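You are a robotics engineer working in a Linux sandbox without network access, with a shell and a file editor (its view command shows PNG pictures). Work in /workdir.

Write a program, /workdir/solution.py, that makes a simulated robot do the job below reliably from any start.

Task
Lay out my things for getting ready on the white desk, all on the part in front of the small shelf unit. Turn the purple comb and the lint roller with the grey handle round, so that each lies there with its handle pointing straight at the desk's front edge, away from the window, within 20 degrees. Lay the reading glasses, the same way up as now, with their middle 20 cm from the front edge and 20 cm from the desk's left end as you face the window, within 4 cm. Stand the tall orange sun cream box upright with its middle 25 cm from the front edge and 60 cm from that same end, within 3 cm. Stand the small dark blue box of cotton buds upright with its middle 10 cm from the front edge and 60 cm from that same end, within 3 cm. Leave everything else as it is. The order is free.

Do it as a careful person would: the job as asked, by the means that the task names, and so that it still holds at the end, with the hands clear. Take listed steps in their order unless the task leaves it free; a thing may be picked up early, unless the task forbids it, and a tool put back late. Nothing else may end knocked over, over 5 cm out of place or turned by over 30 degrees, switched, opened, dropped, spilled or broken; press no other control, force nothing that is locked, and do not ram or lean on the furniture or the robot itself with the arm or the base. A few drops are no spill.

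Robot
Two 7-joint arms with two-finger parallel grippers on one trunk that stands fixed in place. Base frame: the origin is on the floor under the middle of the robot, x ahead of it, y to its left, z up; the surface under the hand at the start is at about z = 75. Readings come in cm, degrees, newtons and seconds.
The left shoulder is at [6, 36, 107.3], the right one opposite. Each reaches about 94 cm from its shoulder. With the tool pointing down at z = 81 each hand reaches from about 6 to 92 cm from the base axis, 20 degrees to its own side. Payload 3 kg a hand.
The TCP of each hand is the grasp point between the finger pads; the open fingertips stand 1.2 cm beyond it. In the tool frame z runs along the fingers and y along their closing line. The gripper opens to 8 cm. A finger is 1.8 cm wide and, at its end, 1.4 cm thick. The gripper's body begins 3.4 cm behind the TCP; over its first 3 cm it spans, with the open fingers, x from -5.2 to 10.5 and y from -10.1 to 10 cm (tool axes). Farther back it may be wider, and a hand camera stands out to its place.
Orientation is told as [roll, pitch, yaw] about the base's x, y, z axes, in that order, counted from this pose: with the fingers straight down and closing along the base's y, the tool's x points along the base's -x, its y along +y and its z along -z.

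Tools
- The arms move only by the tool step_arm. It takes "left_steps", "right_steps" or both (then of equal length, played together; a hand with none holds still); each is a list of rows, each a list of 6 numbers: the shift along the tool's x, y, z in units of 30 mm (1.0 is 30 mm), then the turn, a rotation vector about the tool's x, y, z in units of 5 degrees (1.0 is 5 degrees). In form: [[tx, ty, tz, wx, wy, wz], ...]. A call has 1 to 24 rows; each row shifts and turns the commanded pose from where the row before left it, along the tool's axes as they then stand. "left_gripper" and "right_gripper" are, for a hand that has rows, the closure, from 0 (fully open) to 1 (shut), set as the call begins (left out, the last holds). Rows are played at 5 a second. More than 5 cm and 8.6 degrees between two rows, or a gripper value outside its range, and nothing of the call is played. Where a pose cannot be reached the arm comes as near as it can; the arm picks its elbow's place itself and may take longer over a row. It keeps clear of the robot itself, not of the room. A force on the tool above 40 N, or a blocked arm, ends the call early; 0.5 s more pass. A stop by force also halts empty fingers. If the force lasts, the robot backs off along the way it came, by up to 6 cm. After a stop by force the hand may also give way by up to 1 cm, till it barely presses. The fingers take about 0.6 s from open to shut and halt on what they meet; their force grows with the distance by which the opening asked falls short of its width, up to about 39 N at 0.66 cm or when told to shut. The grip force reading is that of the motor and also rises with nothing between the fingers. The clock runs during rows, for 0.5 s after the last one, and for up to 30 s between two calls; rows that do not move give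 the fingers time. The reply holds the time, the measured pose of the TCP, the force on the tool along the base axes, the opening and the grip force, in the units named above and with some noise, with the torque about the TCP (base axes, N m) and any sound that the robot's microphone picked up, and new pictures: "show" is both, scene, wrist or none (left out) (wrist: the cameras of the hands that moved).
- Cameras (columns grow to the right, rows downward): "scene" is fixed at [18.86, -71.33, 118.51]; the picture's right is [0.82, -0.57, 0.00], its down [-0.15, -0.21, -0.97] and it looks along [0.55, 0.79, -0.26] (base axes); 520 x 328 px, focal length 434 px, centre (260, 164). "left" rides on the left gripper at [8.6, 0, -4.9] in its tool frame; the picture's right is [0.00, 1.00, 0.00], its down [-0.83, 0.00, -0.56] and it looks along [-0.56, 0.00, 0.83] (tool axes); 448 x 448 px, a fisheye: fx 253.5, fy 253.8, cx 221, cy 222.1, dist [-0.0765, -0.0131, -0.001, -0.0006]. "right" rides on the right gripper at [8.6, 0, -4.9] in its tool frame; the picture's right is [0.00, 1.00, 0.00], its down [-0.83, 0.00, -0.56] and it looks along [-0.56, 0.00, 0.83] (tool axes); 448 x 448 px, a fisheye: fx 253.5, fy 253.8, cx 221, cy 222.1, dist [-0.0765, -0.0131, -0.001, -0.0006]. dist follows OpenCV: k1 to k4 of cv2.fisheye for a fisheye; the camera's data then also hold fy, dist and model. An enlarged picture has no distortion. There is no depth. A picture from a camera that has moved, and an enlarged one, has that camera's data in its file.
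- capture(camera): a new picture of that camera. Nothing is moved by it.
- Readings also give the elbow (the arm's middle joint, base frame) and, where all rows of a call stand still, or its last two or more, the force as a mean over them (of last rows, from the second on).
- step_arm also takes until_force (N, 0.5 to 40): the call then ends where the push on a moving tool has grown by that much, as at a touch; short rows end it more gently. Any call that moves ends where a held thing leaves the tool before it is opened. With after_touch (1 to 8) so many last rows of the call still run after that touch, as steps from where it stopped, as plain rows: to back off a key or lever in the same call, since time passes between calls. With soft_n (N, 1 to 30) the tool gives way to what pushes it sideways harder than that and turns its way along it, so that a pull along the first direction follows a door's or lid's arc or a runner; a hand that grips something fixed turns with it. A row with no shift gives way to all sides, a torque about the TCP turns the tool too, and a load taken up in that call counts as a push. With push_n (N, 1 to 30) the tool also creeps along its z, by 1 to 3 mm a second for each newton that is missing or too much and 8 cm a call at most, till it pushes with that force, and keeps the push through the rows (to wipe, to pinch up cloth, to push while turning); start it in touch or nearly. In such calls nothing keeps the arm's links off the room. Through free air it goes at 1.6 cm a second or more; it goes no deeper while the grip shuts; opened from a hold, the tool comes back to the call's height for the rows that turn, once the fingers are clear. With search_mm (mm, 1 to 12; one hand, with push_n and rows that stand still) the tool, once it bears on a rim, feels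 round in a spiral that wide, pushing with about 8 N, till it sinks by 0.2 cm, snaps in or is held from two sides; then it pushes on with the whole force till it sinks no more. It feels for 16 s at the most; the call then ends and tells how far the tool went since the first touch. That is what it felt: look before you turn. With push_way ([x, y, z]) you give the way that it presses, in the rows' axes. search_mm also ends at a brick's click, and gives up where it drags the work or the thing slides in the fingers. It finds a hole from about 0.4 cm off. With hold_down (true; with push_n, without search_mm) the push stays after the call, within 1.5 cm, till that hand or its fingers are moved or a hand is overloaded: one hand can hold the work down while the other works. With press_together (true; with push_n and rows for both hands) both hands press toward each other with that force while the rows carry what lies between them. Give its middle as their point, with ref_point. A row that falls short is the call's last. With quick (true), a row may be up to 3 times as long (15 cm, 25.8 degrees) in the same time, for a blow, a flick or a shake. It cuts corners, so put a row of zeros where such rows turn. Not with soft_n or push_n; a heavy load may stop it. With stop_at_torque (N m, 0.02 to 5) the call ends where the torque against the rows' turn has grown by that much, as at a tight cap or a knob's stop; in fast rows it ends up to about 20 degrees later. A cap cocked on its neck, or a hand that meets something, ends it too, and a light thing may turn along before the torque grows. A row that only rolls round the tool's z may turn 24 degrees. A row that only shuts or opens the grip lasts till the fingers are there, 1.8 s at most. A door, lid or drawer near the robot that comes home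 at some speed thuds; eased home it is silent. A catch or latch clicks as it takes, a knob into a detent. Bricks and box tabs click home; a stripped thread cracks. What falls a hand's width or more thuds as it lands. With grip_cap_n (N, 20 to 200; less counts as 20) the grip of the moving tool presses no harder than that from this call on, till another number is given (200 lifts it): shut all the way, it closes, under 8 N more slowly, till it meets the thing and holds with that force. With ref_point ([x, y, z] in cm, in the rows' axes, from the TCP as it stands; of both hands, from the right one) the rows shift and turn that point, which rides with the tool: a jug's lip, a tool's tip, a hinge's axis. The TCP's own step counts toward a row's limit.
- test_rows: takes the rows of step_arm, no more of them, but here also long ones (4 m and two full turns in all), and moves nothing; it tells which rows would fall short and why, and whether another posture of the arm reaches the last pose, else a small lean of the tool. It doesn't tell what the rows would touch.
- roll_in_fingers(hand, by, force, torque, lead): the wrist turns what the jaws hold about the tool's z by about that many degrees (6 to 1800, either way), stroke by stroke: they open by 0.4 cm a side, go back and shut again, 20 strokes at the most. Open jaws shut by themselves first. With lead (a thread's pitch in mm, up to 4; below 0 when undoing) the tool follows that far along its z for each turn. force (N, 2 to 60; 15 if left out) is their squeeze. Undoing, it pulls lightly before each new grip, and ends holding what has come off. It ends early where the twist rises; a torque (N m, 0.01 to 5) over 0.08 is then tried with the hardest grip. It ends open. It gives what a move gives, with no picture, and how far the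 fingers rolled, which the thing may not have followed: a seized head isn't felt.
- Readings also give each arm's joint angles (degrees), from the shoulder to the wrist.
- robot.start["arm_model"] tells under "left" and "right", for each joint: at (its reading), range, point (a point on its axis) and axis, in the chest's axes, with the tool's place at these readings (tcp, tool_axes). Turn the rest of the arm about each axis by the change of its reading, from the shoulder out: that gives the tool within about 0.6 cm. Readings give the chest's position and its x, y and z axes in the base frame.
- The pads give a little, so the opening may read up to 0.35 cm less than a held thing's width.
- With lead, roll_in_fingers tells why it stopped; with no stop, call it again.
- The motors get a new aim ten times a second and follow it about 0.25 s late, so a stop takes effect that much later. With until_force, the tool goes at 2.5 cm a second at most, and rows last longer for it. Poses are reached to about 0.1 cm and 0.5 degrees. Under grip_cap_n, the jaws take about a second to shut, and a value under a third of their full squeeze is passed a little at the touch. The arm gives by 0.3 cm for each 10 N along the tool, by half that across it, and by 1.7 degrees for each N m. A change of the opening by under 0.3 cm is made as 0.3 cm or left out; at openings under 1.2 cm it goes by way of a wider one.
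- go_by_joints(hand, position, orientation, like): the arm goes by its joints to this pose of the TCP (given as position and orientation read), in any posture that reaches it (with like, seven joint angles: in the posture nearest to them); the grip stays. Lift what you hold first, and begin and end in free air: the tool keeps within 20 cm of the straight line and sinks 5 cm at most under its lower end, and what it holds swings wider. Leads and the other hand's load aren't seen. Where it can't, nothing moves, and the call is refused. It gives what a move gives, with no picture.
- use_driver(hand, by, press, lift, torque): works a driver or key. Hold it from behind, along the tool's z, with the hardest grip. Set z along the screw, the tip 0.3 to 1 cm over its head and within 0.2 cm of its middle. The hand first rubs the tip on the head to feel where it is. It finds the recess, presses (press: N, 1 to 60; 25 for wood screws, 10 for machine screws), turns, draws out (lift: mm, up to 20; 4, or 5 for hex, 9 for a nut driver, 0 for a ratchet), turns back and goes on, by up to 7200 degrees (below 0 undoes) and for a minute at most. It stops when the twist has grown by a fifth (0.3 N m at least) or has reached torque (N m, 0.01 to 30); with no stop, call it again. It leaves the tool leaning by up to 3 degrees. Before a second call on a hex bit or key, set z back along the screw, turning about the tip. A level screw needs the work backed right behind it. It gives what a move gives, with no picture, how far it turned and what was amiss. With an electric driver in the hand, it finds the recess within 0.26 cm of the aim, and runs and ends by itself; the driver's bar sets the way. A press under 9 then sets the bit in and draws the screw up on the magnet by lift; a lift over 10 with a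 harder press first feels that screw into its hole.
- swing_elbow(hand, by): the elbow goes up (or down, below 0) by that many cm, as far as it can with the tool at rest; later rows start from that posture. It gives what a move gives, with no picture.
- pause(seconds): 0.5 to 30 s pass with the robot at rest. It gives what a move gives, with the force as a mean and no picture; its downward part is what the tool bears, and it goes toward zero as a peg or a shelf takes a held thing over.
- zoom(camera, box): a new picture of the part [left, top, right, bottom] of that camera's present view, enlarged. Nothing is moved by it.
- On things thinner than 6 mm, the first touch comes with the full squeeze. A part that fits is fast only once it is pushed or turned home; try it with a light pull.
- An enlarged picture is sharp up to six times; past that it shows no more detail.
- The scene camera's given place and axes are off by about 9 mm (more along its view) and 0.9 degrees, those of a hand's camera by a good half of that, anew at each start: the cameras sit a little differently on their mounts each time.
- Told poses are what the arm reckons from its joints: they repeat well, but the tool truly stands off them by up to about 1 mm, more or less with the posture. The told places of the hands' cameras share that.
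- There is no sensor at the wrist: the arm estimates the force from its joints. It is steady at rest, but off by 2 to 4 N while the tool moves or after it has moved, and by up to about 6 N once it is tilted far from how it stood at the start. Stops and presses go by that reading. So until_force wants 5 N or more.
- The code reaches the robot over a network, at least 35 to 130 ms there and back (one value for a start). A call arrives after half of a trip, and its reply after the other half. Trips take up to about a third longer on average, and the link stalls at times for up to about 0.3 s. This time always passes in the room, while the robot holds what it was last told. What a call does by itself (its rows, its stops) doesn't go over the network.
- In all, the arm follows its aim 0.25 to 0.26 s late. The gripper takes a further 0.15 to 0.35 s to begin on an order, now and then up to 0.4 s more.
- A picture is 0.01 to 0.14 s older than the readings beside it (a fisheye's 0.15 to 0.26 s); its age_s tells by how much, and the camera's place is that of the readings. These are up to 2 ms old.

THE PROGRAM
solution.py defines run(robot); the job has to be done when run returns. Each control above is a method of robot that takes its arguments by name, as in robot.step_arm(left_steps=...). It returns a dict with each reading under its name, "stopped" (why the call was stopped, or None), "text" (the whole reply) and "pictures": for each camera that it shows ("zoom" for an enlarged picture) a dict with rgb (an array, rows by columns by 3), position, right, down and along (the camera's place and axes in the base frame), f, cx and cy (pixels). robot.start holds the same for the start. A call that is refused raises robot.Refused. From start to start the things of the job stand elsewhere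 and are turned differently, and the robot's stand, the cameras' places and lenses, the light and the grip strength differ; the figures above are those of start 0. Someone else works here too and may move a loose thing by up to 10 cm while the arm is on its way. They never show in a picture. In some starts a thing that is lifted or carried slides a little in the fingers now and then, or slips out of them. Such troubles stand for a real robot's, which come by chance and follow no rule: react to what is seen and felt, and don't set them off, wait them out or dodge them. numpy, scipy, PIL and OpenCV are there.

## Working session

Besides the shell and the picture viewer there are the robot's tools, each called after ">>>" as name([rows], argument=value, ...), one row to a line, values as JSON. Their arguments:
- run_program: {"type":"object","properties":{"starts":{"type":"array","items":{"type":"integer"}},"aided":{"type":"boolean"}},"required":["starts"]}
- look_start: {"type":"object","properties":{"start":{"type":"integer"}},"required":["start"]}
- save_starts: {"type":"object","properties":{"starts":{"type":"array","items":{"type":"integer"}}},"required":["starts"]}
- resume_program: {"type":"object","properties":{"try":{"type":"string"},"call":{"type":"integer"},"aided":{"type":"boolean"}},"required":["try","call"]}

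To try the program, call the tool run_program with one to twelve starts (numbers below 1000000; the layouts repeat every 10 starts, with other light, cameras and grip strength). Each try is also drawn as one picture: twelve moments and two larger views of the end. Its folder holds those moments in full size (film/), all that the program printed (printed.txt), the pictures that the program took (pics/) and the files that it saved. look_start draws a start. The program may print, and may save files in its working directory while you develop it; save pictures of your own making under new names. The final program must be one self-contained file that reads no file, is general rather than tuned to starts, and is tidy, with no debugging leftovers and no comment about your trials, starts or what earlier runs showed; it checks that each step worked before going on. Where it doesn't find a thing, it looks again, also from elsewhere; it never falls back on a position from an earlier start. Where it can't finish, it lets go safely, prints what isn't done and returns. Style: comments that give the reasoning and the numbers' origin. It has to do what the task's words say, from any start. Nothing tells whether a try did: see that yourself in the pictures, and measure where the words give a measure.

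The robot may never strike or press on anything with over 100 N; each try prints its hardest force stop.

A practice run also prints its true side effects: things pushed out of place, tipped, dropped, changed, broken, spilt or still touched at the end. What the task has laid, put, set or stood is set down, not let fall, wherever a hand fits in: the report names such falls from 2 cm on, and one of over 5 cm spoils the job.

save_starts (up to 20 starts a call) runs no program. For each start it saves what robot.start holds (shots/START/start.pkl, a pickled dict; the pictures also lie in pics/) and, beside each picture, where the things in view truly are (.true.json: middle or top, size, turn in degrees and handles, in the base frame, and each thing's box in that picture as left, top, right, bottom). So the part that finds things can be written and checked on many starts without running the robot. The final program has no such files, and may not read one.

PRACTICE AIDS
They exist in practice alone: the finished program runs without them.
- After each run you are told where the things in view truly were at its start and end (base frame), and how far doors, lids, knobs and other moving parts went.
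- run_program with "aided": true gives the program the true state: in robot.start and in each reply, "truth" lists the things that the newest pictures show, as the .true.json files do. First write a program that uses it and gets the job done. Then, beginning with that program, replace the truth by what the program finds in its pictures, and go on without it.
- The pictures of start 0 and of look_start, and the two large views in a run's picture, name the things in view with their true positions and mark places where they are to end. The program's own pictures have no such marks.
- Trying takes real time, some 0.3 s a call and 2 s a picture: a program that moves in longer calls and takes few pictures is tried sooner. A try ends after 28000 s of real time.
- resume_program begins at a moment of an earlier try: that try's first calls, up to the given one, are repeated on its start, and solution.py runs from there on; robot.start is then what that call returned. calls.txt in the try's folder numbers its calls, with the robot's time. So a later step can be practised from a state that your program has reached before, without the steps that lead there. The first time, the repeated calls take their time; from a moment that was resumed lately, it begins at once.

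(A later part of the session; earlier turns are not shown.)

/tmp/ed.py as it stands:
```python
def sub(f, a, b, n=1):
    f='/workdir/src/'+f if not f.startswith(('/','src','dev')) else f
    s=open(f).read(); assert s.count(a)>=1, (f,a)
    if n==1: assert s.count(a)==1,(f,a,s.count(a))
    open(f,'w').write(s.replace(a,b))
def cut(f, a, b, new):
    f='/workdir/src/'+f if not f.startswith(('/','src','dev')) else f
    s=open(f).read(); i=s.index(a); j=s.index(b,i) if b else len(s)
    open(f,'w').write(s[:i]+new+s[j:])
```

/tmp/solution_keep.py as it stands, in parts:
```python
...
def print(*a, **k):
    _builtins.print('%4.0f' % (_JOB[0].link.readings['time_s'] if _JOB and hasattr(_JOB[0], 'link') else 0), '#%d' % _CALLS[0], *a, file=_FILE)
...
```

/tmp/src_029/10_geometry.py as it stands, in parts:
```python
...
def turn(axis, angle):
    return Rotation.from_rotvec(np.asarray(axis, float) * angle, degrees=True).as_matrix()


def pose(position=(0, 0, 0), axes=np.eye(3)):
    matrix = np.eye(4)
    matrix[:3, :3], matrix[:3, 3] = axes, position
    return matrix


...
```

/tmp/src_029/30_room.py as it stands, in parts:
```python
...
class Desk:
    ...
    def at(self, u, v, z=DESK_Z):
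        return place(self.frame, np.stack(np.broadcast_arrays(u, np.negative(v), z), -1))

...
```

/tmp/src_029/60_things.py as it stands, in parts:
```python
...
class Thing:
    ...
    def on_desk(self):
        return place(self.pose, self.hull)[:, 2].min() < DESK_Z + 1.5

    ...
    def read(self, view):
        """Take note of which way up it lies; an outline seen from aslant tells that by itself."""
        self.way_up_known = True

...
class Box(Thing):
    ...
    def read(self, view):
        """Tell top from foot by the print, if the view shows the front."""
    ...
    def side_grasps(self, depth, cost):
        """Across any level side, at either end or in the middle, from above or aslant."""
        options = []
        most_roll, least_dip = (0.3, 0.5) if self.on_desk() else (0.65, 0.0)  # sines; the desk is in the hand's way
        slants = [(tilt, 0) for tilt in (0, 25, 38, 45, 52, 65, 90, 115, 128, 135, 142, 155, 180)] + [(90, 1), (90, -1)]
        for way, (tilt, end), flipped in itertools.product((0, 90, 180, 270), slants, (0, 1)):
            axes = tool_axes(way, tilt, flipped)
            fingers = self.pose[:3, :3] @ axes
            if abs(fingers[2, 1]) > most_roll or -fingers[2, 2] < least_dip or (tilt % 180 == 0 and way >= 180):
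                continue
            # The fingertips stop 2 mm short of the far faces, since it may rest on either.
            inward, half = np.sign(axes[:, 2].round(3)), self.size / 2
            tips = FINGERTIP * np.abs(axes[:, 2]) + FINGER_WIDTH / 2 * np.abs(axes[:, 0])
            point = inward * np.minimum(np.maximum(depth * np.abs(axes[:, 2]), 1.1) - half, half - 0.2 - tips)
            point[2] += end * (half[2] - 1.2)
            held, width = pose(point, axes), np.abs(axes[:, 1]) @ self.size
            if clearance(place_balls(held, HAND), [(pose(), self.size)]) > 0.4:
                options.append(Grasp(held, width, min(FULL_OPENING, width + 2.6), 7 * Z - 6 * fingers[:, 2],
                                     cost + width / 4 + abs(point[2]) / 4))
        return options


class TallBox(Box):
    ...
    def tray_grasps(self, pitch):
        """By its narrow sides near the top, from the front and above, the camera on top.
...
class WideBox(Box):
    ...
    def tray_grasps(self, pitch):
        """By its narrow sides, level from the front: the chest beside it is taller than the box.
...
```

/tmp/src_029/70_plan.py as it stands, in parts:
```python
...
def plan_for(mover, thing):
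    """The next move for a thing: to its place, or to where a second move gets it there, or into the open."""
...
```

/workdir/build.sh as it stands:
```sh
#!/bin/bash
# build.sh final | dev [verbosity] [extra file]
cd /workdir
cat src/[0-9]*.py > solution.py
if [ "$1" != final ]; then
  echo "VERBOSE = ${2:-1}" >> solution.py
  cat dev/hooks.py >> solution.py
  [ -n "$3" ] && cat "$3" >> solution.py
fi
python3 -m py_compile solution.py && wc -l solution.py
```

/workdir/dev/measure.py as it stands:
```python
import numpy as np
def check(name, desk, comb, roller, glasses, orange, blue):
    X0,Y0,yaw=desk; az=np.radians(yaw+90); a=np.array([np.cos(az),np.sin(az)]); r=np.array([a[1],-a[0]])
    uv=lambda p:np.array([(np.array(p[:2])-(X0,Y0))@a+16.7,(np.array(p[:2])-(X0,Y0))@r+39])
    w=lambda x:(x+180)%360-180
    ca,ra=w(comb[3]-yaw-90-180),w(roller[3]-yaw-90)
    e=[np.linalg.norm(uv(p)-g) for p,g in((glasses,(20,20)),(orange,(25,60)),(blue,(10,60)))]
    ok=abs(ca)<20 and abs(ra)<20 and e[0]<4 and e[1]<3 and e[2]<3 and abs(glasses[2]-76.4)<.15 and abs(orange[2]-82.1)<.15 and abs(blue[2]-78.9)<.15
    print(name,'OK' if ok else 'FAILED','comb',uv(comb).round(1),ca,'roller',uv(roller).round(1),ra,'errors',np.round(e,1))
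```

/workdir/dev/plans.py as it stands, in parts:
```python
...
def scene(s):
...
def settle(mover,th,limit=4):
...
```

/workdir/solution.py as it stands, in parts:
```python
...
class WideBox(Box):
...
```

>>> run_program(starts=[5101,5102,5103,5104,5105,5106,5107,5108,5109,5110], aided=false)

```text
start 5101: the program ran to its end; ended at 231 s after 158 calls; force stops 0; side effects: none; picture: runs/032_start5101/film.png
truly, at the start (base frame, cm): purple comb middle [45.8, 54.4, 75.2], turned -96.0 degrees; window desk top top [52.0, 52.0, 75.0], turned -45.0 degrees; lint roller middle [55.2, 46.7, 77.6], turned -135.0 degrees; reading glasses middle [56.5, 71.1, 103.9], turned -15.0 degrees; orange sun cream box middle [70.0, 66.1, 97.5], turned -45.0 degrees; blue cotton bud box middle [68.4, 63.3, 94.3], turned -45.0 degrees; white compact middle [59.9, 70.8, 102.1], turned -38.0 degrees; upper pink drawer middle [60.1, 72.9, 96.8], slid to 0.0 (shut 0.0, open 9.0); lotion cap middle [71.1, 72.1, 108.0], turned -45.0 degrees; pink mini chest middle [61.2, 73.9, 95.9], turned -45.0 degrees; spotted pouch middle [62.9, 79.4, 103.8]
truly, at the end (base frame, cm): purple comb middle [46.2, 56.7, 75.2], turned -135.0 degrees; window desk top top [52.0, 52.0, 75.0], turned -45.0 degrees; lint roller middle [75.8, 29.2, 77.6], turned 45.0 degrees; reading glasses middle [41.0, 67.4, 76.4], turned 46.0 degrees; orange sun cream box middle [73.0, 42.7, 82.1], turned -45.0 degrees; blue cotton bud box middle [62.3, 31.9, 78.9], turned -50.0 degrees; white compact middle [59.9, 70.8, 102.1], turned -38.0 degrees; lip balm middle [58.4, 71.2, 96.7], turned -37.0 degrees; upper pink drawer middle [60.1, 72.9, 96.8], slid to 0.0 (shut 0.0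, open 9.0)
truly, parts that move: upper pink drawer slides from 0 (shut) to 90 (open) mm: 0 at the start, 0 to 0 on the way, 0 at the end; brown hair clip jaw turns from 0 (shut) to 55 (open) degrees: -0 at the start, -0 to -0 on the way, -0 at the end; black hair clip jaw turns from 0 (shut) to 55 (open) degrees: -0 at the start, -0 to -0 on the way, -0 at the end; black hair clip jaw turns from 0 (shut) to 55 (open) degrees: -0 at the start, -0 to -0 on the way, -0 at the end; black hair clip jaw turns from 0 (shut) to 55 (open) degrees: -0 at the start, -0 to -0 on the way, -0 at the end; middle right organiser drawer slides from 0 (shut) to 85 (open) mm: 0 at the start, 0 to 0 on the way, 0 at the end; top right organiser drawer slides from 0 (shut) to 85 (open) mm: 0 at the start, 0 to 0 on the way, 0 at the end; bottom right organiser drawer slides from 0 (shut) to 85 (open) mm: 0 at the start, 0 to 0 on the way, 0 at the end
All five things are laid out.

start 5102: the program ran to its end; ended at 282 s after 193 calls; force stops 0; side effects: none; picture: runs/032_start5102/film.png
truly, at the start (base frame, cm): purple comb middle [70.4, 6.5, 75.2], turned -22.0 degrees; window desk top top [68.5, 0.0, 75.0], turned -90.0 degrees; lint roller middle [67.7, -3.4, 77.6], turned -163.0 degrees; reading glasses middle [85.2, 10.3, 103.9], turned -60.0 degrees; orange sun cream box middle [91.2, -2.7, 97.5], turned -90.0 degrees; blue cotton bud box middle [88.1, -3.6, 94.3], turned -90.0 degrees; white compact middle [87.5, 7.7, 102.1], turned -83.0 degrees; green game counter middle [86.2, 27.2, 95.0], turned -128.0 degrees; purple game counter middle [86.7, 25.3, 94.3], turned -77.0 degrees; pink game counter middle [88.2, 23.9, 94.9], turned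 -82.0 degrees; clear plastic cup middle [88.3, 25.8, 95.0], turned -90.0 degrees; pink game counter middle [88.0, 24.2, 93.2], turned -82.0 degrees; yellow game counter middle [87.3, 24.8, 91.9], turned -89.0 degrees
truly, at the end (base frame, cm): purple comb middle [67.9, 7.3, 75.2], turned -180.0 degrees; window desk top top [68.5, 0.0, 75.0], turned -90.0 degrees; lint roller middle [69.9, -33.1, 77.6], turned 1.0 degrees; reading glasses middle [71.8, 18.2, 76.4], turned -42.0 degrees; orange sun cream box middle [76.8, -21.5, 82.1], turned -90.0 degrees; blue cotton bud box middle [62.2, -21.9, 78.9], turned -94.0 degrees
truly, parts that move: black hair clip jaw turns from 0 (shut) to 55 (open) degrees: -0 at the start, -0 to -0 on the way, -0 at the end; upper pink drawer slides from 0 (shut) to 90 (open) mm: 0 at the start, 0 to 0 on the way, 0 at the end; black hair clip jaw turns from 0 (shut) to 55 (open) degrees: -0 at the start, -0 to -0 on the way, -0 at the end; brown hair clip jaw turns from 0 (shut) to 55 (open) degrees: -0 at the start, -0 to -0 on the way, -0 at the end; lower pink drawer slides from 0 (shut) to 90 (open) mm: 0 at the start, 0 to 0 on the way, 0 at the end; top left organiser drawer slides from 0 (shut) to 85 (open) mm: 0 at the start, 0 to 0 on the way, 0 at the end; middle left organiser drawer slides from 0 (shut) to 85 (open) mm: 0 at the start, 0 to 0 on the way, 0 at the end; top centre organiser drawer slides from 0 (shut) to 85 (open) mm: 0 at the start, 0 to 0 on the way, 0 at the end
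lint roller: the right arm was stopped: stopped (right hand): the held thing left the tool; the commanded pose is now the measured one
All five things are laid out.

start 5103: the program ran to its end; ended at 232 s after 164 calls; force stops 0; side effects: none; picture: runs/032_start5103/film.png
truly, at the start (base frame, cm): purple comb middle [57.9, 9.0, 75.2], turned -85.0 degrees; window desk top top [63.5, 0.0, 75.0], turned -90.0 degrees; lint roller middle [57.3, -9.7, 77.6], turned 28.0 degrees; reading glasses middle [80.2, 10.3, 103.9], turned -60.0 degrees; orange sun cream box middle [86.2, -2.7, 97.5], turned -90.0 degrees; blue cotton bud box middle [83.1, -3.6, 94.3], turned -90.0 degrees; green game counter middle [81.2, 27.2, 95.0], turned -128.0 degrees; purple game counter middle [81.7, 25.3, 94.3], turned -77.0 degrees; orange pencil middle [85.2, 34.7, 99.5], turned -90.0 degrees; blue ballpoint pen middle [84.8, 31.6, 97.4], turned -90.0 degrees; white compact middle [82.5, 7.7, 102.1], turned -83.0 degrees; pink game counter middle [83.2, 24.0, 94.9], turned -82.0 degrees; clear plastic cup middle [83.3, 25.8, 95.0], turned -90.0 degrees; black ballpoint pen middle [84.7, 33.0, 96.8], turned -90.0 degrees; black ballpoint pen middle [86.4, 30.3, 97.9], turned -90.0 degrees; pink game counter middle [83.0, 24.2, 93.2], turned -82.0 degrees
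truly, at the end (base frame, cm): purple comb middle [62.8, 8.1, 75.2], turned -180.0 degrees; window desk top top [63.5, 0.0, 75.0], turned -90.0 degrees; lint roller middle [64.3, -32.2, 77.6], turned 0.0 degrees; reading glasses middle [66.9, 19.2, 76.4], turned -23.0 degrees; orange sun cream box middle [71.6, -20.7, 82.1], turned -90.0 degrees; blue cotton bud box middle [56.8, -21.0, 78.9], turned -94.0 degrees
truly, parts that move: brown hair clip jaw turns from 0 (shut) to 55 (open) degrees: -0 at the start, -0 to -0 on the way, -0 at the end; upper pink drawer slides from 0 (shut) to 90 (open) mm: 0 at the start, 0 to 0 on the way, 0 at the end; black hair clip jaw turns from 0 (shut) to 55 (open) degrees: -0 at the start, -0 to -0 on the way, -0 at the end; black hair clip jaw turns from 0 (shut) to 55 (open) degrees: -0 at the start, -0 to -0 on the way, -0 at the end; middle right organiser drawer slides from 0 (shut) to 85 (open) mm: 0 at the start, 0 to 0 on the way, 0 at the end; top right organiser drawer slides from 0 (shut) to 85 (open) mm: 0 at the start, 0 to 0 on the way, 0 at the end; bottom right organiser drawer slides from 0 (shut) to 85 (open) mm: 0 at the start, 0 to 0 on the way, 0 at the end; black hair clip jaw turns from 0 (shut) to 55 (open) degrees: -0 at the start, -0 to -0 on the way, -0 at the end
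All five things are laid out.

start 5104: the program ran to its end; ended at 457 s after 301 calls; force stops 0; side effects: bud box tipped; hair clip tipped; hair clip tipped; hair clip was pushed out of place; hair clip was pushed out of place; picture: runs/032_start5104/film.png
truly, at the start (base frame, cm): purple comb middle [65.0, 13.0, 75.2], turned 0.0 degrees; window desk top top [68.5, 5.0, 75.0], turned -90.0 degrees; lint roller middle [60.6, 2.4, 77.6], turned -145.0 degrees; reading glasses middle [85.2, 15.3, 103.9], turned -60.0 degrees; orange sun cream box middle [91.3, 2.3, 97.5], turned -90.0 degrees; blue cotton bud box middle [88.2, 1.4, 94.3], turned -90.0 degrees; white compact middle [87.5, 12.7, 102.1], turned -83.0 degrees; green game counter middle [86.2, 32.2, 95.0], turned -128.0 degrees; purple game counter middle [86.7, 30.3, 94.3], turned -77.0 degrees; pink game counter middle [88.2, 28.9, 94.9], turned -82.0 degrees; clear plastic cup middle [88.3, 30.8, 95.0], turned -90.0 degrees; upper pink drawer middle [89.1, 14.0, 96.8], slid to 0.0 (shut 0.0, open 9.0); spotted pouch middle [95.6, 16.7, 103.8]; blue ballpoint pen middle [89.8, 36.6, 97.4], turned -90.0 degrees; orange pencil middle [90.2, 39.7, 99.5], turned -90.0 degrees; black ballpoint pen middle [91.4, 35.3, 97.9], turned -90.0 degrees
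truly, at the end (base frame, cm): purple comb middle [68.1, 12.6, 75.2], turned -180.0 degrees; window desk top top [68.5, 5.0, 75.0], turned -90.0 degrees; lint roller middle [69.6, -27.6, 77.6], turned 1.0 degrees; reading glasses middle [71.6, 24.1, 76.4], turned -44.0 degrees; orange sun cream box middle [76.7, -16.2, 82.1], turned -90.0 degrees; blue cotton bud box middle [86.1, 1.1, 94.9], turned -90.0 degrees
truly, parts that move: upper pink drawer slides from 0 (shut) to 90 (open) mm: 0 at the start, 0 to 0 on the way, 0 at the end; brown hair clip jaw turns from 0 (shut) to 55 (open) degrees: -0 at the start, -0 to -0 on the way, -0 at the end; black hair clip jaw turns from 0 (shut) to 55 (open) degrees: -0 at the start, -0 to -0 on the way, -0 at the end; black hair clip jaw turns from 0 (shut) to 55 (open) degrees: -0 at the start, -0 to -0 on the way, -0 at the end; lower pink drawer slides from 0 (shut) to 90 (open) mm: 0 at the start, 0 to 0 on the way, 0 at the end; brown binder clip jaw turns from 0 (shut) to 35 (open) degrees: -0 at the start, -0 to -0 on the way, -0 at the end; black hair clip jaw turns from 0 (shut) to 55 (open) degrees: -0 at the start, -0 to -0 on the way, -0 at the end; middle right organiser drawer slides from 0 (shut) to 85 (open) mm: 0 at the start, 0 to 0 on the way, 0 at the end
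lint roller: the right arm was stopped: stopped (right hand): the held thing left the tool; the commanded pose is now the measured one
blue box of cotton buds: the left hand fell short by 5.4 cm (stopped in row 4 (left hand): the held thing left the tool; the commanded pose is now the measured one)
blue box of cotton buds: there is no way to take it and put it down
blue box of cotton buds: there is no way to take it and put it down
blue box of cotton buds: there is no way to take it and put it down
blue box of cotton buds: there is no way to take it and put it down
Not done: blue box of cotton buds (there is no way to take it and put it down)

start 5105: the program ran to its end; ended at 260 s after 172 calls; force stops 0; side effects: none; picture: runs/032_start5105/film.png
truly, at the start (base frame, cm): purple comb middle [66.0, 2.1, 75.2], turned 25.0 degrees; window desk top top [68.5, -5.0, 75.0], turned -90.0 degrees; lint roller middle [69.7, -15.7, 77.6], turned 122.0 degrees; reading glasses middle [85.2, 5.3, 103.9], turned -60.0 degrees; orange sun cream box middle [91.3, -7.7, 97.5], turned -90.0 degrees; blue cotton bud box middle [88.2, -8.6, 94.3], turned -90.0 degrees; white compact middle [87.4, 2.7, 102.1], turned -83.0 degrees; purple game counter middle [86.7, 20.3, 94.3], turned -77.0 degrees; pink game counter middle [88.2, 19.0, 94.9], turned -82.0 degrees; clear plastic cup middle [88.3, 20.9, 95.0], turned -90.0 degrees; orange pencil middle [90.2, 29.7, 99.5], turned -90.0 degrees; nail polish cap middle [88.7, -15.3, 96.6], turned -90.0 degrees; blue ballpoint pen middle [89.8, 26.6, 97.4], turned -90.0 degrees; upper pink drawer middle [89.0, 4.0, 96.8], slid to 0.0 (shut 0.0, open 9.0); spotted pouch middle [95.6, 6.7, 103.8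]; black ballpoint pen middle [91.4, 25.3, 97.9], turned -90.0 degrees
truly, at the end (base frame, cm): purple comb middle [68.1, 2.8, 75.2], turned -180.0 degrees; window desk top top [68.5, -5.0, 75.0], turned -90.0 degrees; lint roller middle [69.8, -37.5, 77.6], turned 0.0 degrees; reading glasses middle [72.1, 13.8, 76.4], turned -45.0 degrees; orange sun cream box middle [76.8, -26.1, 82.1], turned -89.0 degrees; blue cotton bud box middle [61.9, -26.3, 78.9], turned -94.0 degrees
truly, parts that move: upper pink drawer slides from 0 (shut) to 90 (open) mm: 0 at the start, 0 to 0 on the way, 0 at the end; black hair clip jaw turns from 0 (shut) to 55 (open) degrees: -0 at the start, -0 to -0 on the way, -0 at the end; brown hair clip jaw turns from 0 (shut) to 55 (open) degrees: -0 at the start, -0 to -0 on the way, -0 at the end; black hair clip jaw turns from 0 (shut) to 55 (open) degrees: -0 at the start, -0 to -0 on the way, -0 at the end; black hair clip jaw turns from 0 (shut) to 55 (open) degrees: -0 at the start, -0 to -0 on the way, -0 at the end; top centre organiser drawer slides from 0 (shut) to 85 (open) mm: 0 at the start, 0 to 0 on the way, 0 at the end; top right organiser drawer slides from 0 (shut) to 85 (open) mm: 0 at the start, 0 to 0 on the way, 0 at the end; brown binder clip jaw turns from 0 (shut) to 35 (open) degrees: -0 at the start, -0 to -0 on the way, -0 at the end
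lint roller: the right hand fell short by 2.9 cm (stopped in row 6 (right hand): the force on the tool changed by as much as was asked; the commanded pose now lies on the row's line, as far along as the tool got)
All five things are laid out.

start 5106: the program ran to its end; ended at 228 s after 163 calls; force stops 0; side effects: none; picture: runs/032_start5106/film.png
truly, at the start (base frame, cm): purple comb middle [62.0, 4.8, 75.2], turned 32.0 degrees; window desk top top [68.5, -5.0, 75.0], turned -90.0 degrees; lint roller middle [62.8, -9.8, 77.6], turned -147.0 degrees; reading glasses middle [85.2, 5.3, 103.9], turned -60.0 degrees; orange sun cream box middle [91.2, -7.7, 97.5], turned -90.0 degrees; blue cotton bud box middle [88.1, -8.6, 94.3], turned -90.0 degrees; white compact middle [87.4, 2.7, 102.1], turned -83.0 degrees; nail polish cap middle [88.7, -15.3, 96.6], turned -90.0 degrees; white deodorant cap middle [95.9, -18.7, 101.4], turned -90.0 degrees; teal powder cap middle [96.1, -13.4, 103.3], turned -90.0 degrees; green game counter middle [86.2, 22.2, 95.0], turned -128.0 degrees; blue cologne cap middle [96.6, -9.1, 104.7], turned -90.0 degrees; black hair clip jaw middle [86.2, -14.9, 91.7], turned to -0.0 degrees (shut 0.0, open 55.0); purple game counter middle [86.7, 20.3, 94.3], turned -77.0 degrees
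truly, at the end (base frame, cm): purple comb middle [67.5, 2.4, 75.2], turned 180.0 degrees; window desk top top [68.5, -5.0, 75.0], turned -90.0 degrees; lint roller middle [68.6, -38.1, 77.6], turned 0.0 degrees; reading glasses middle [71.8, 13.4, 76.4], turned -43.0 degrees; orange sun cream box middle [76.1, -26.6, 82.1], turned -91.0 degrees; blue cotton bud box middle [61.2, -26.6, 78.9], turned -94.0 degrees
truly, parts that move: black hair clip jaw turns from 0 (shut) to 55 (open) degrees: -0 at the start, -0 to -0 on the way, -0 at the end; brown hair clip jaw turns from 0 (shut) to 55 (open) degrees: -0 at the start, -0 to -0 on the way, -0 at the end; black hair clip jaw turns from 0 (shut) to 55 (open) degrees: -0 at the start, -0 to -0 on the way, -0 at the end; upper pink drawer slides from 0 (shut) to 90 (open) mm: 0 at the start, 0 to 0 on the way, 0 at the end; black hair clip jaw turns from 0 (shut) to 55 (open) degrees: -0 at the start, -0 to -0 on the way, -0 at the end; lower pink drawer slides from 0 (shut) to 90 (open) mm: 0 at the start, 0 to 0 on the way, 0 at the end; top left organiser drawer slides from 0 (shut) to 85 (open) mm: 0 at the start, 0 to 0 on the way, 0 at the end; middle left organiser drawer slides from 0 (shut) to 85 (open) mm: 0 at the start, 0 to 0 on the way, 0 at the end
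All five things are laid out.

start 5107: the program ran to its end; ended at 224 s after 162 calls; force stops 0; side effects: none; picture: runs/032_start5107/film.png
truly, at the start (base frame, cm): purple comb middle [60.0, 8.0, 75.2], turned 0.0 degrees; window desk top top [63.5, 0.0, 75.0], turned -90.0 degrees; lint roller middle [63.3, -3.7, 77.6], turned -48.0 degrees; reading glasses middle [80.2, 10.3, 103.9], turned -60.0 degrees; orange sun cream box middle [86.2, -2.7, 97.5], turned -90.0 degrees; blue cotton bud box middle [83.1, -3.6, 94.3], turned -90.0 degrees; white compact middle [82.5, 7.7, 102.1], turned -83.0 degrees; nail polish cap middle [83.7, -10.3, 96.6], turned -90.0 degrees; purple game counter middle [81.7, 25.3, 94.3], turned -77.0 degrees; black hair clip jaw middle [81.2, -9.9, 91.7], turned to -0.0 degrees (shut 0.0, open 55.0); pink game counter middle [83.2, 24.0, 94.9], turned -82.0 degrees
truly, at the end (base frame, cm): purple comb middle [62.8, 7.7, 75.2], turned -180.0 degrees; window desk top top [63.5, 0.0, 75.0], turned -90.0 degrees; lint roller middle [64.2, -32.6, 77.6], turned 0.0 degrees; reading glasses middle [66.8, 18.9, 76.4], turned -24.0 degrees; orange sun cream box middle [71.7, -21.1, 82.1], turned -90.0 degrees; blue cotton bud box middle [56.1, -21.3, 78.9], turned -91.0 degrees
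truly, parts that move: black hair clip jaw turns from 0 (shut) to 55 (open) degrees: -0 at the start, -0 to -0 on the way, -0 at the end; brown hair clip jaw turns from 0 (shut) to 55 (open) degrees: -0 at the start, -0 to -0 on the way, -0 at the end; upper pink drawer slides from 0 (shut) to 90 (open) mm: 0 at the start, 0 to 0 on the way, 0 at the end; black hair clip jaw turns from 0 (shut) to 55 (open) degrees: -0 at the start, -0 to -0 on the way, -0 at the end; black hair clip jaw turns from 0 (shut) to 55 (open) degrees: -0 at the start, -0 to -0 on the way, -0 at the end; lower pink drawer slides from 0 (shut) to 90 (open) mm: 0 at the start, 0 to 0 on the way, 0 at the end; top left organiser drawer slides from 0 (shut) to 85 (open) mm: 0 at the start, 0 to 0 on the way, 0 at the end; middle left organiser drawer slides from 0 (shut) to 85 (open) mm: 0 at the start, 0 to 0 on the way, 0 at the end
All five things are laid out.

start 5108: the program ran to its end; ended at 219 s after 160 calls; force stops 0; side effects: none; picture: runs/032_start5108/film.png
truly, at the start (base frame, cm): purple comb middle [55.5, 10.1, 75.2], turned 154.0 degrees; window desk top top [63.5, 0.0, 75.0], turned -90.0 degrees; lint roller middle [62.0, -6.0, 77.6], turned 180.0 degrees; reading glasses middle [80.2, 10.3, 103.9], turned -60.0 degrees; orange sun cream box middle [86.2, -2.7, 97.5], turned -90.0 degrees; blue cotton bud box middle [83.1, -3.6, 94.3], turned -90.0 degrees; white compact middle [82.5, 7.7, 102.1], turned -83.0 degrees; nail polish cap middle [83.7, -10.3, 96.6], turned -90.0 degrees; green game counter middle [81.2, 27.2, 95.0], turned -128.0 degrees; purple game counter middle [81.7, 25.3, 94.3], turned -77.0 degrees; pink game counter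 middle [83.2, 24.0, 94.9], turned -82.0 degrees; black hair clip jaw middle [81.2, -9.9, 91.7], turned to -0.0 degrees (shut 0.0, open 55.0); clear plastic cup middle [83.3, 25.8, 95.0], turned -90.0 degrees; upper pink drawer middle [84.1, 9.0, 96.8], slid to 0.0 (shut 0.0, open 9.0); yellow game counter middle [83.5, 27.7, 94.6], turned -82.0 degrees; pink game counter middle [83.0, 24.2, 93.2], turned -82.0 degrees
truly, at the end (base frame, cm): purple comb middle [62.8, 7.7, 75.2], turned -179.0 degrees; window desk top top [63.5, 0.0, 75.0], turned -90.0 degrees; lint roller middle [64.5, -32.8, 77.6], turned 0.0 degrees; reading glasses middle [66.5, 18.8, 76.4], turned -23.0 degrees; orange sun cream box middle [71.6, -21.0, 82.1], turned -90.0 degrees; blue cotton bud box middle [56.6, -21.6, 78.9], turned -96.0 degrees
truly, parts that move: black hair clip jaw turns from 0 (shut) to 55 (open) degrees: -0 at the start, -0 to -0 on the way, -0 at the end; upper pink drawer slides from 0 (shut) to 90 (open) mm: 0 at the start, 0 to 0 on the way, 0 at the end; black hair clip jaw turns from 0 (shut) to 55 (open) degrees: -0 at the start, -0 to -0 on the way, -0 at the end; black hair clip jaw turns from 0 (shut) to 55 (open) degrees: -0 at the start, -0 to -0 on the way, -0 at the end; brown hair clip jaw turns from 0 (shut) to 55 (open) degrees: -0 at the start, -0 to -0 on the way, -0 at the end; middle right organiser drawer slides from 0 (shut) to 85 (open) mm: 0 at the start, 0 to 0 on the way, 0 at the end; top right organiser drawer slides from 0 (shut) to 85 (open) mm: 0 at the start, 0 to 0 on the way, 0 at the end; bottom right organiser drawer slides from 0 (shut) to 85 (open) mm: 0 at the start, 0 to 0 on the way, 0 at the end
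All five things are laid out.

start 5109: the program ran to its end; ended at 240 s after 164 calls; force stops 0; side effects: none; picture: runs/032_start5109/film.png
truly, at the start (base frame, cm): purple comb middle [62.2, 2.0, 75.2], turned 58.0 degrees; window desk top top [63.5, -5.0, 75.0], turned -90.0 degrees; lint roller middle [63.7, -12.4, 77.6], turned -176.0 degrees; reading glasses middle [80.2, 5.3, 103.9], turned -60.0 degrees; orange sun cream box middle [86.3, -7.7, 97.5], turned -90.0 degrees; blue cotton bud box middle [83.2, -8.6, 94.3], turned -90.0 degrees; white compact middle [82.4, 2.7, 102.1], turned -83.0 degrees
truly, at the end (base frame, cm): purple comb middle [62.8, 2.7, 75.2], turned 180.0 degrees; window desk top top [63.5, -5.0, 75.0], turned -90.0 degrees; lint roller middle [64.2, -37.7, 77.6], turned 0.0 degrees; reading glasses middle [66.6, 13.9, 76.4], turned -23.0 degrees; orange sun cream box middle [71.9, -26.1, 82.1], turned -89.0 degrees; blue cotton bud box middle [56.6, -26.3, 78.9], turned -95.0 degrees
truly, parts that move: brown hair clip jaw turns from 0 (shut) to 55 (open) degrees: -0 at the start, -0 to -0 on the way, -0 at the end; upper pink drawer slides from 0 (shut) to 90 (open) mm: 0 at the start, 0 to 0 on the way, 0 at the end; black hair clip jaw turns from 0 (shut) to 55 (open) degrees: -0 at the start, -0 to -0 on the way, -0 at the end; black hair clip jaw turns from 0 (shut) to 55 (open) degrees: -0 at the start, -0 to -0 on the way, -0 at the end; brown binder clip jaw turns from 0 (shut) to 35 (open) degrees: -0 at the start, -0 to -0 on the way, -0 at the end; top centre organiser drawer slides from 0 (shut) to 85 (open) mm: 0 at the start, 0 to 0 on the way, 0 at the end; bottom centre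 organiser drawer slides from 0 (shut) to 85 (open) mm: 0 at the start, 0 to 0 on the way, 0 at the end; middle right organiser drawer slides from 0 (shut) to 85 (open) mm: 0 at the start, 0 to 0 on the way, 0 at the end
All five things are laid out.

start 5110: the program ran to its end; ended at 235 s after 165 calls; force stops 0; side effects: none; picture: runs/032_start5110/film.png
truly, at the start (base frame, cm): purple comb middle [63.9, 12.5, 75.2], turned -36.0 degrees; window desk top top [68.5, 5.0, 75.0], turned -90.0 degrees; lint roller middle [62.8, -6.5, 77.6], turned 115.0 degrees; reading glasses middle [85.2, 15.3, 103.9], turned -60.0 degrees; orange sun cream box middle [91.3, 2.3, 97.5], turned -90.0 degrees; blue cotton bud box middle [88.2, 1.4, 94.3], turned -90.0 degrees; green game counter middle [86.2, 32.2, 95.0], turned -128.0 degrees; purple game counter middle [86.7, 30.3, 94.3], turned -77.0 degrees; white compact middle [87.5, 12.7, 102.1], turned -83.0 degrees; yellow game counter middle [86.7, 31.0, 93.0], turned -88.0 degrees; pink game counter middle [88.2, 28.9, 94.9], turned -82.0 degrees; clear plastic cup middle [88.3, 30.8, 95.0], turned -90.0 degrees; yellow game counter middle [88.5, 32.7, 94.6], turned -82.0 degrees; orange pencil middle [90.2, 39.7, 99.5], turned -90.0 degrees; blue ballpoint pen middle [89.8, 36.6, 97.4], turned -90.0 degrees; pink game counter middle [88.0, 29.2, 93.2], turned -82.0 degrees
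truly, at the end (base frame, cm): purple comb middle [67.9, 12.9, 75.2], turned -180.0 degrees; window desk top top [68.5, 5.0, 75.0], turned -90.0 degrees; lint roller middle [69.4, -27.5, 77.6], turned 1.0 degrees; reading glasses middle [71.8, 23.9, 76.4], turned -44.0 degrees; orange sun cream box middle [76.9, -16.1, 82.1], turned -91.0 degrees; blue cotton bud box middle [61.9, -16.2, 78.9], turned -94.0 degrees
truly, parts that move: upper pink drawer slides from 0 (shut) to 90 (open) mm: 0 at the start, 0 to 0 on the way, 0 at the end; black hair clip jaw turns from 0 (shut) to 55 (open) degrees: -0 at the start, -0 to -0 on the way, -0 at the end; brown hair clip jaw turns from 0 (shut) to 55 (open) degrees: -0 at the start, -0 to -0 on the way, -0 at the end; black hair clip jaw turns from 0 (shut) to 55 (open) degrees: -0 at the start, -0 to -0 on the way, -0 at the end; black hair clip jaw turns from 0 (shut) to 55 (open) degrees: -0 at the start, -0 to -0 on the way, -0 at the end; brown binder clip jaw turns from 0 (shut) to 35 (open) degrees: -0 at the start, -0 to -0 on the way, -0 at the end; black binder clip jaw turns from 0 (shut) to 35 (open) degrees: -0 at the start, -0 to -0 on the way, -0 at the end; middle right organiser drawer slides from 0 (shut) to 85 (open) mm: 0 at the start, 0 to 0 on the way, 0 at the end
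All five things are laid out.
```

```bash
cd /workdir; python3 - <<'E'
import sys; sys.path.insert(0,'dev')
from measure import check
check(203,(63.5,0,-90),(62.8,7.8,75.2,179),(63.7,-32.6,77.6,-1),(66,19.5,76.4),(71.2,-21,82.1),(56.3,-21.2,78.9))
check(304,(68.5,5,-90),(67.7,12.9,75.2,-180),(70.2,-27.6,77.6,1),(71.6,24,76.4),(76.7,-15.8,82.1),(61.7,-16.1,78.9))
check(5101,(52,52,-45),(46.2,56.7,75.2,-135),(75.8,29.2,77.6,45),(41,67.4,76.4),(73,42.7,82.1),(62.3,31.9,78.9))
check(5102,(68.5,0,-90),(67.9,7.3,75.2,-180),(69.9,-33.1,77.6,1),(71.8,18.2,76.4),(76.8,-21.5,82.1),(62.2,-21.9,78.9))
check(5103,(63.5,0,-90),(62.8,8.1,75.2,-180),(64.3,-32.2,77.6,0),(66.9,19.2,76.4),(71.6,-20.7,82.1),(56.8,-21,78.9))
check(5105,(68.5,-5,-90),(68.1,2.8,75.2,-180),(69.8,-37.5,77.6,0),(72.1,13.8,76.4),(76.8,-26.1,82.1),(61.9,-26.3,78.9))
check(5106,(68.5,-5,-90),(67.5,2.4,75.2,180),(68.6,-38.1,77.6,0),(71.8,13.4,76.4),(76.1,-26.6,82.1),(61.2,-26.6,78.9))
check(5107,(63.5,0,-90),(62.8,7.7,75.2,-180),(64.2,-32.6,77.6,0),(66.8,18.9,76.4),(71.7,-21.1,82.1),(56.1,-21.3,78.9))
check(5108,(63.5,0,-90),(62.8,7.7,75.2,-179),(64.5,-32.8,77.6,0),(66.5,18.8,76.4),(71.6,-21,82.1),(56.6,-21.6,78.9))
check(5109,(63.5,-5,-90),(62.8,2.7,75.2,180),(64.2,-37.7,77.6,0),(66.6,13.9,76.4),(71.9,-26.1,82.1),(56.6,-26.3,78.9))
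check(5110,(68.5,5,-90),(67.9,12.9,75.2,-180),(69.4,-27.5,77.6,1),(71.8,23.9,76.4),(76.9,-16.1,82.1),(61.9,-16.2,78.9))
E
sed -n 118,160p runs/032_start5104/calls.txt | awk '{printf "%s:%s:%s ", $1,$2,$4}'; echo; ls runs/032_start5104/pics | grep png | sed 's/.png//' | sed -n 25,50p | tr '\n' ' '; ls runs/032_start5104/film
```

```text
203 OK comb [16.  31.2] -1 roller [16.9 71.6] -1 errors [0.9 0.6 0.5]
304 OK comb [15.9 31.1] 0 roller [18.4 71.6] 1 errors [0.2 0.2 0.1]
5101 OK comb [15.9 31.6] 0 roller [17.4 72. ] 0 errors [0.4 0.4 0.5]
5102 OK comb [16.1 31.7] 0 roller [18.1 72.1] 1 errors [0.8 0.5 1. ]
5103 OK comb [16.  30.9] 0 roller [17.5 71.2] 0 errors [0.2 0.4 0. ]
5105 OK comb [16.3 31.2] 0 roller [18.  71.5] 0 errors [0.4 0.1 0.3]
5106 OK comb [15.7 31.6] 0 roller [16.8 72.1] 0 errors [0.6 0.9 0.8]
5107 OK comb [16.  31.3] 0 roller [17.4 71.6] 0 errors [0.1 0.1 0.8]
5108 OK comb [16.  31.3] 1 roller [17.7 71.8] 0 errors [0.4 0.2 0.6]
5109 OK comb [16.  31.3] 0 roller [17.4 71.7] 0 errors [0.2 0.1 0.4]
5110 OK comb [16.1 31.1] 0 roller [17.6 71.5] 1 errors [0.1 0.1 0.2]
118:190.6:zoom 119:192.2:step_arm 120:194.3:go_by_joints 121:196.0:go_by_joints 122:197.7:go_by_joints 123:198.8:pause 124:198.9:capture 125:200.6:step_arm 126:201.8:pause 127:201.9:capture 128:202.8:step_arm 129:204.0:step_arm 130:205.2:step_arm 131:206.3:step_arm 132:207.3:step_arm 133:208.3:step_arm 134:210.0:step_arm 135:213.3:step_arm 136:214.6:step_arm 137:216.2:pause 138:218.8:step_arm 139:221.8:step_arm 140:223.4:step_arm 141:225.6:go_by_joints 142:227.8:go_by_joints 143:228.9:pause 144:229.0:capture 145:230.2:pause 146:230.3:capture 147:231.5:pause 148:231.6:zoom 149:232.8:pause 150:232.9:zoom 151:234.7:go_by_joints 152:235.9:pause 153:236.0:capture 154:240.9:pause 155:241.1:zoom 156:245.9:go_by_joints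 157:248.3:go_by_joints 158:249.4:pause 159:249.5:zoom 160:259.9:go_by_joints 
174_left 176_left 178_zoom 180_zoom 183_left 186_zoom 190_zoom 195_left 197_zoom 204_zoom 207_left 217_left 226_zoom 230_left 232_left 234_zoom 236_zoom 238_zoom 241_left 243_left 246_zoom 248_zoom 250_zoom 253_left 255_zoom 260_zoom 00_0s.png
01_26s.png
02_49s.png
03_73s.png
04_99s.png
05_128s.png
06_152s.png
07_190s.png
08_241s.png
09_305s.png
10_384s.png
11_457s.png
```

```bash
cd /workdir; ls runs/032_start5104/pics | grep png | sed 's/.png//' | sed -n 17,27p | tr '\n' ' '; python3 - <<'E'
from PIL import Image, ImageDraw
import glob,os
W=300
fs=[f for f in sorted(glob.glob('/workdir/runs/032_start5104/pics/*.png'))]
names=[os.path.basename(f)[:3] for f in fs]
i=names.index('174')
pick=[fs[i-1]]+[fs[names.index(n)] for n in ('186','190','197')]
im=Image.new('RGB',(4*W,W))
for c,f in enumerate(pick):
    p=Image.open(f).convert('RGB').resize((W,W)); ImageDraw.Draw(p).text((2,2),os.path.basename(f),fill=(255,0,0)); im.paste(p,(c*W,0))
im.save('/workdir/view/m32.png')
E
```

```text
112_left 115_left 120_left 138_left 142_left 145_zoom 151_left 155_left 174_left 176_left 178_zoom 
```

View /workdir/view/m32.png

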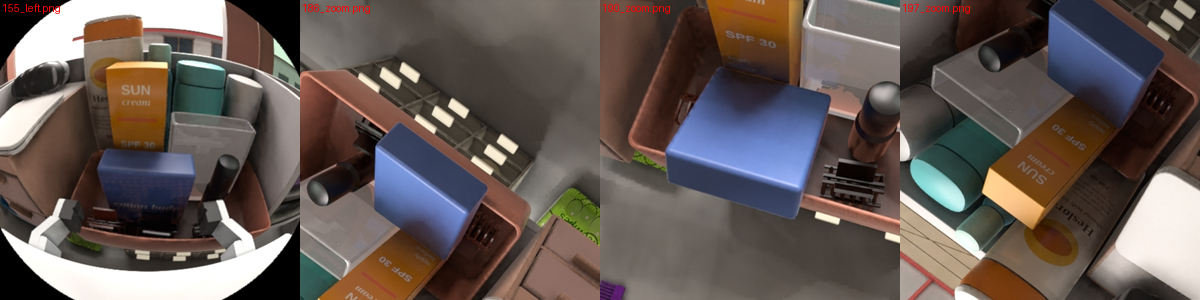

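```bash
cd /workdir; cat dev/lean.py; grep -n "side_grasps" src/*.py
```

```text
import sys; sys.argv=['x']; __name__='y'
exec(open('/workdir/dev/plans.py').read())
cases=[(3,(35.4,42.7,96.7),-44),(3,(35.0,42.7,96.9),-46),(3,(35.8,42.5,96.5),-42),(3,(34.2,42.6,94.6),25),(3,(33,42.6,95.3),45),(3,(35.6,42.6,94.4),-12),(3,(35.5,42.6,94.4),12),
       (4,(34.1,42.1,95.2),69),(4,(33.8,41.4,96.2),62),(4,(34.2,41.8,95.0),62),(4,(39.4,41.6,97.6),-18),(4,(37.4,41.6,97.4),18),(4,(36,41.6,96.6),40),(4,(36.5,41.6,100.5),-40)]
for k,c,pitch in cases:
    out=[]
    for s in (0,1,3,5,7):
        mover=scene(s)
        for th in mover.things[:k]: settle(mover,th)
        th=mover.things[k]; th.fallen=True
        th.pose=th.last=pose(mover.desk.at(*c),turn(Z,mover.desk.azimuth-90)@turn(X,pitch))
        t0=time.time(); ok,tr=settle(mover,th); out.append('%s %s %.0fs'%('ok' if ok else 'NO',' '.join(tr[::2]),time.time()-t0))
    print(th.name[:6],c,pitch,out,flush=True)
src/60_things.py:459:        return self.side_grasps(2.6, 2) + self.side_grasps(1.5, 6) + (self.tray_grasps(pitch) if square else [])
src/60_things.py:461:    def side_grasps(self, depth, cost):
```

```bash
cd /workdir; cat > dev/rim.py <<'E'
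import sys; LAY=[int(a) for a in sys.argv[1].split(',')]; sys.argv=['x']; __name__='y'
exec(open('/workdir/dev/plans.py').read())
for s in LAY:
    mover=scene(s)
    for th in mover.things[:3]: settle(mover,th)
    th=mover.things[3]; th.fallen=True
    for pitch in (35,45,55,65,78,90):
        out=[]
        for t,yaw in itertools.product((-2.2,-1,0),(0,14,-14)):
            p=np.radians(pitch); c=np.array([31.9,95.0])+1.3*np.array([np.cos(p),np.sin(p)])+t*np.array([-np.sin(p),np.cos(p)])
            th.pose=th.last=pose(mover.desk.at(c[0],42.9,c[1]),turn(Z,mover.desk.azimuth-90+yaw)@turn(X,pitch))
            try: plan_for(mover,th); out.append('ok')
            except NoWay: out.append('NO')
        print(s,pitch,' '.join(out),flush=True)
E
time (python3 dev/rim.py 4 > /tmp/b1.txt & python3 dev/rim.py 3 > /tmp/b2.txt; wait); paste /tmp/b1.txt /tmp/b2.txt
```

```text
4 35 ok ok ok ok ok ok ok ok ok	3 35 ok ok ok ok ok ok ok ok ok
4 45 ok ok ok ok ok ok ok ok ok	3 45 ok ok ok ok ok ok ok ok ok
4 55 NO NO NO ok ok ok ok ok ok	3 55 NO NO NO ok ok ok ok ok ok
4 65 NO ok NO ok ok NO ok ok ok	3 65 NO ok NO ok ok NO ok ok ok
4 78 ok ok NO ok ok ok ok ok ok	3 78 ok ok NO ok ok ok ok ok ok
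4 90 ok ok ok ok ok ok ok ok ok	3 90 ok ok ok ok ok ok ok ok ok
real	0m19.394s
user	0m36.800s
sys	0m0.105s
```

```bash
cd /workdir; python3 - <<'E'
exec(open('/tmp/ed.py').read())
sub('60_things.py','''        return self.side_grasps(2.6, 2) + self.side_grasps(1.5, 6) + (self.tray_grasps(pitch) if square else [])

    def side_grasps(self, depth, cost):
''','''        options = self.side_grasps(2.6, 2) + self.side_grasps(1.5, 6)
        if not self.on_desk():  # leaning over the tray's rim, only its uppermost part leaves room for the fingers
            options += self.side_grasps(1.5, 9, higher=0.7)
        return options + (self.tray_grasps(pitch) if square else [])

    def side_grasps(self, depth, cost, higher=0.0):
''')
sub('60_things.py','''            held, width = pose(point, axes), np.abs(axes[:, 1]) @ self.size
''','''            upward = self.pose[2, :3] * (1 - np.abs(axes[:, 1]))  # along the pads
            held, width = pose(point + higher * upward, axes), np.abs(axes[:, 1]) @ self.size
''')
E
time (python3 dev/rim.py 4,1 > /tmp/b1.txt & python3 dev/rim.py 3,5 > /tmp/b2.txt; wait); paste /tmp/b1.txt /tmp/b2.txt
```

```text
4 35 ok ok ok ok ok ok ok ok ok	3 35 ok ok ok ok ok ok ok ok ok
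4 45 ok ok ok ok ok ok ok ok ok	3 45 ok ok ok ok ok ok ok ok ok
4 55 ok ok NO ok ok ok ok ok ok	3 55 ok ok NO ok ok ok ok ok ok
4 65 ok ok NO ok ok NO ok ok ok	3 65 ok ok NO ok ok NO ok ok ok
4 78 ok ok NO ok ok ok ok ok ok	3 78 ok ok NO ok ok ok ok ok ok
4 90 ok ok ok ok ok ok ok ok ok	3 90 ok ok ok ok ok ok ok ok ok
1 35 ok ok ok ok ok ok ok ok ok	5 35 ok ok ok ok ok ok ok ok ok
1 45 ok ok ok ok ok ok ok ok ok	5 45 ok ok ok ok ok ok ok ok ok
1 55 ok ok NO ok ok NO ok ok NO	5 55 ok ok NO ok ok ok ok ok ok
1 65 ok ok NO ok ok NO ok ok ok	5 65 ok ok NO ok ok NO ok ok ok
1 78 ok ok NO ok ok NO ok ok ok	5 78 ok ok NO ok ok ok ok ok ok
1 90 ok ok NO ok ok ok ok ok ok	5 90 ok ok ok ok ok ok ok ok ok
real	0m39.917s
user	1m12.925s
sys	0m0.102s
```

```bash
cd /workdir; ./build.sh final; awk 'length>120{print FILENAME": "FNR": "length}' solution.py; python3 /tmp/unused.py | head -1; rm -rf /tmp/src_033; cp -r src /tmp/src_033
```

```text
2140 solution.py
unused []
```

>>> run_program(starts=[5104], aided=false)

```text
start 5104: the program ran to its end; ended at 320 s after 205 calls; force stops 0; side effects: none; picture: runs/033_start5104/film.png
truly, at the start (base frame, cm): purple comb middle [65.0, 13.0, 75.2], turned 0.0 degrees; window desk top top [68.5, 5.0, 75.0], turned -90.0 degrees; lint roller middle [60.6, 2.4, 77.6], turned -145.0 degrees; reading glasses middle [85.2, 15.3, 103.9], turned -60.0 degrees; orange sun cream box middle [91.3, 2.3, 97.5], turned -90.0 degrees; blue cotton bud box middle [88.2, 1.4, 94.3], turned -90.0 degrees; white compact middle [87.5, 12.7, 102.1], turned -83.0 degrees; green game counter middle [86.2, 32.2, 95.0], turned -128.0 degrees; purple game counter middle [86.7, 30.3, 94.3], turned -77.0 degrees; pink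 game counter middle [88.2, 28.9, 94.9], turned -82.0 degrees; clear plastic cup middle [88.3, 30.8, 95.0], turned -90.0 degrees; upper pink drawer middle [89.1, 14.0, 96.8], slid to 0.0 (shut 0.0, open 9.0); spotted pouch middle [95.6, 16.7, 103.8]; blue ballpoint pen middle [89.8, 36.6, 97.4], turned -90.0 degrees; orange pencil middle [90.2, 39.7, 99.5], turned -90.0 degrees; black ballpoint pen middle [91.4, 35.3, 97.9], turned -90.0 degrees
truly, at the end (base frame, cm): purple comb middle [67.9, 12.6, 75.2], turned -180.0 degrees; window desk top top [68.5, 5.0, 75.0], turned -90.0 degrees; lint roller middle [69.6, -27.8, 77.6], turned 0.0 degrees; reading glasses middle [72.4, 23.3, 76.4], turned -42.0 degrees; orange sun cream box middle [76.6, -16.4, 82.1], turned -92.0 degrees; blue cotton bud box middle [61.4, -16.3, 78.9], turned -91.0 degrees
truly, parts that move: upper pink drawer slides from 0 (shut) to 90 (open) mm: 0 at the start, 0 to 0 on the way, 0 at the end; brown hair clip jaw turns from 0 (shut) to 55 (open) degrees: -0 at the start, -0 to -0 on the way, -0 at the end; black hair clip jaw turns from 0 (shut) to 55 (open) degrees: -0 at the start, -0 to -0 on the way, -0 at the end; black hair clip jaw turns from 0 (shut) to 55 (open) degrees: -0 at the start, -0 to -0 on the way, -0 at the end; lower pink drawer slides from 0 (shut) to 90 (open) mm: 0 at the start, 0 to 0 on the way, 0 at the end; brown binder clip jaw turns from 0 (shut) to 35 (open) degrees: -0 at the start, -0 to -0 on the way, -0 at the end; bottom centre organiser drawer slides from 0 (shut) to 85 (open) mm: 0 at the start, 0 to 0 on the way, 0 at the end; middle centre organiser drawer slides from 0 (shut) to 85 (open) mm: 0 at the start, 0 to 0 on the way, 0 at the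 end
lint roller: the fingers have missed it
reading glasses: the left hand fell short by 0.1 cm (stopped in row 5 (left hand): the held thing left the tool; the commanded pose is now the measured one)
All five things are laid out.
```

```bash
cd /workdir; cat > dev/resume.py <<'E'

_resumed_run = run
_wide_init = WideBox.__init__
def _fallen_init(self, desk):
    _wide_init(self, desk); self.fallen = True
WideBox.__init__ = _fallen_init
def run(robot):
    robot.start["pictures"] = {side: robot.capture(camera=side)["pictures"][side] for side in ("left", "right")}
    _resumed_run(robot)
E
cat src/[0-9]*.py dev/resume.py > solution.py; python3 -m py_compile solution.py
```

```text
(no output)
```

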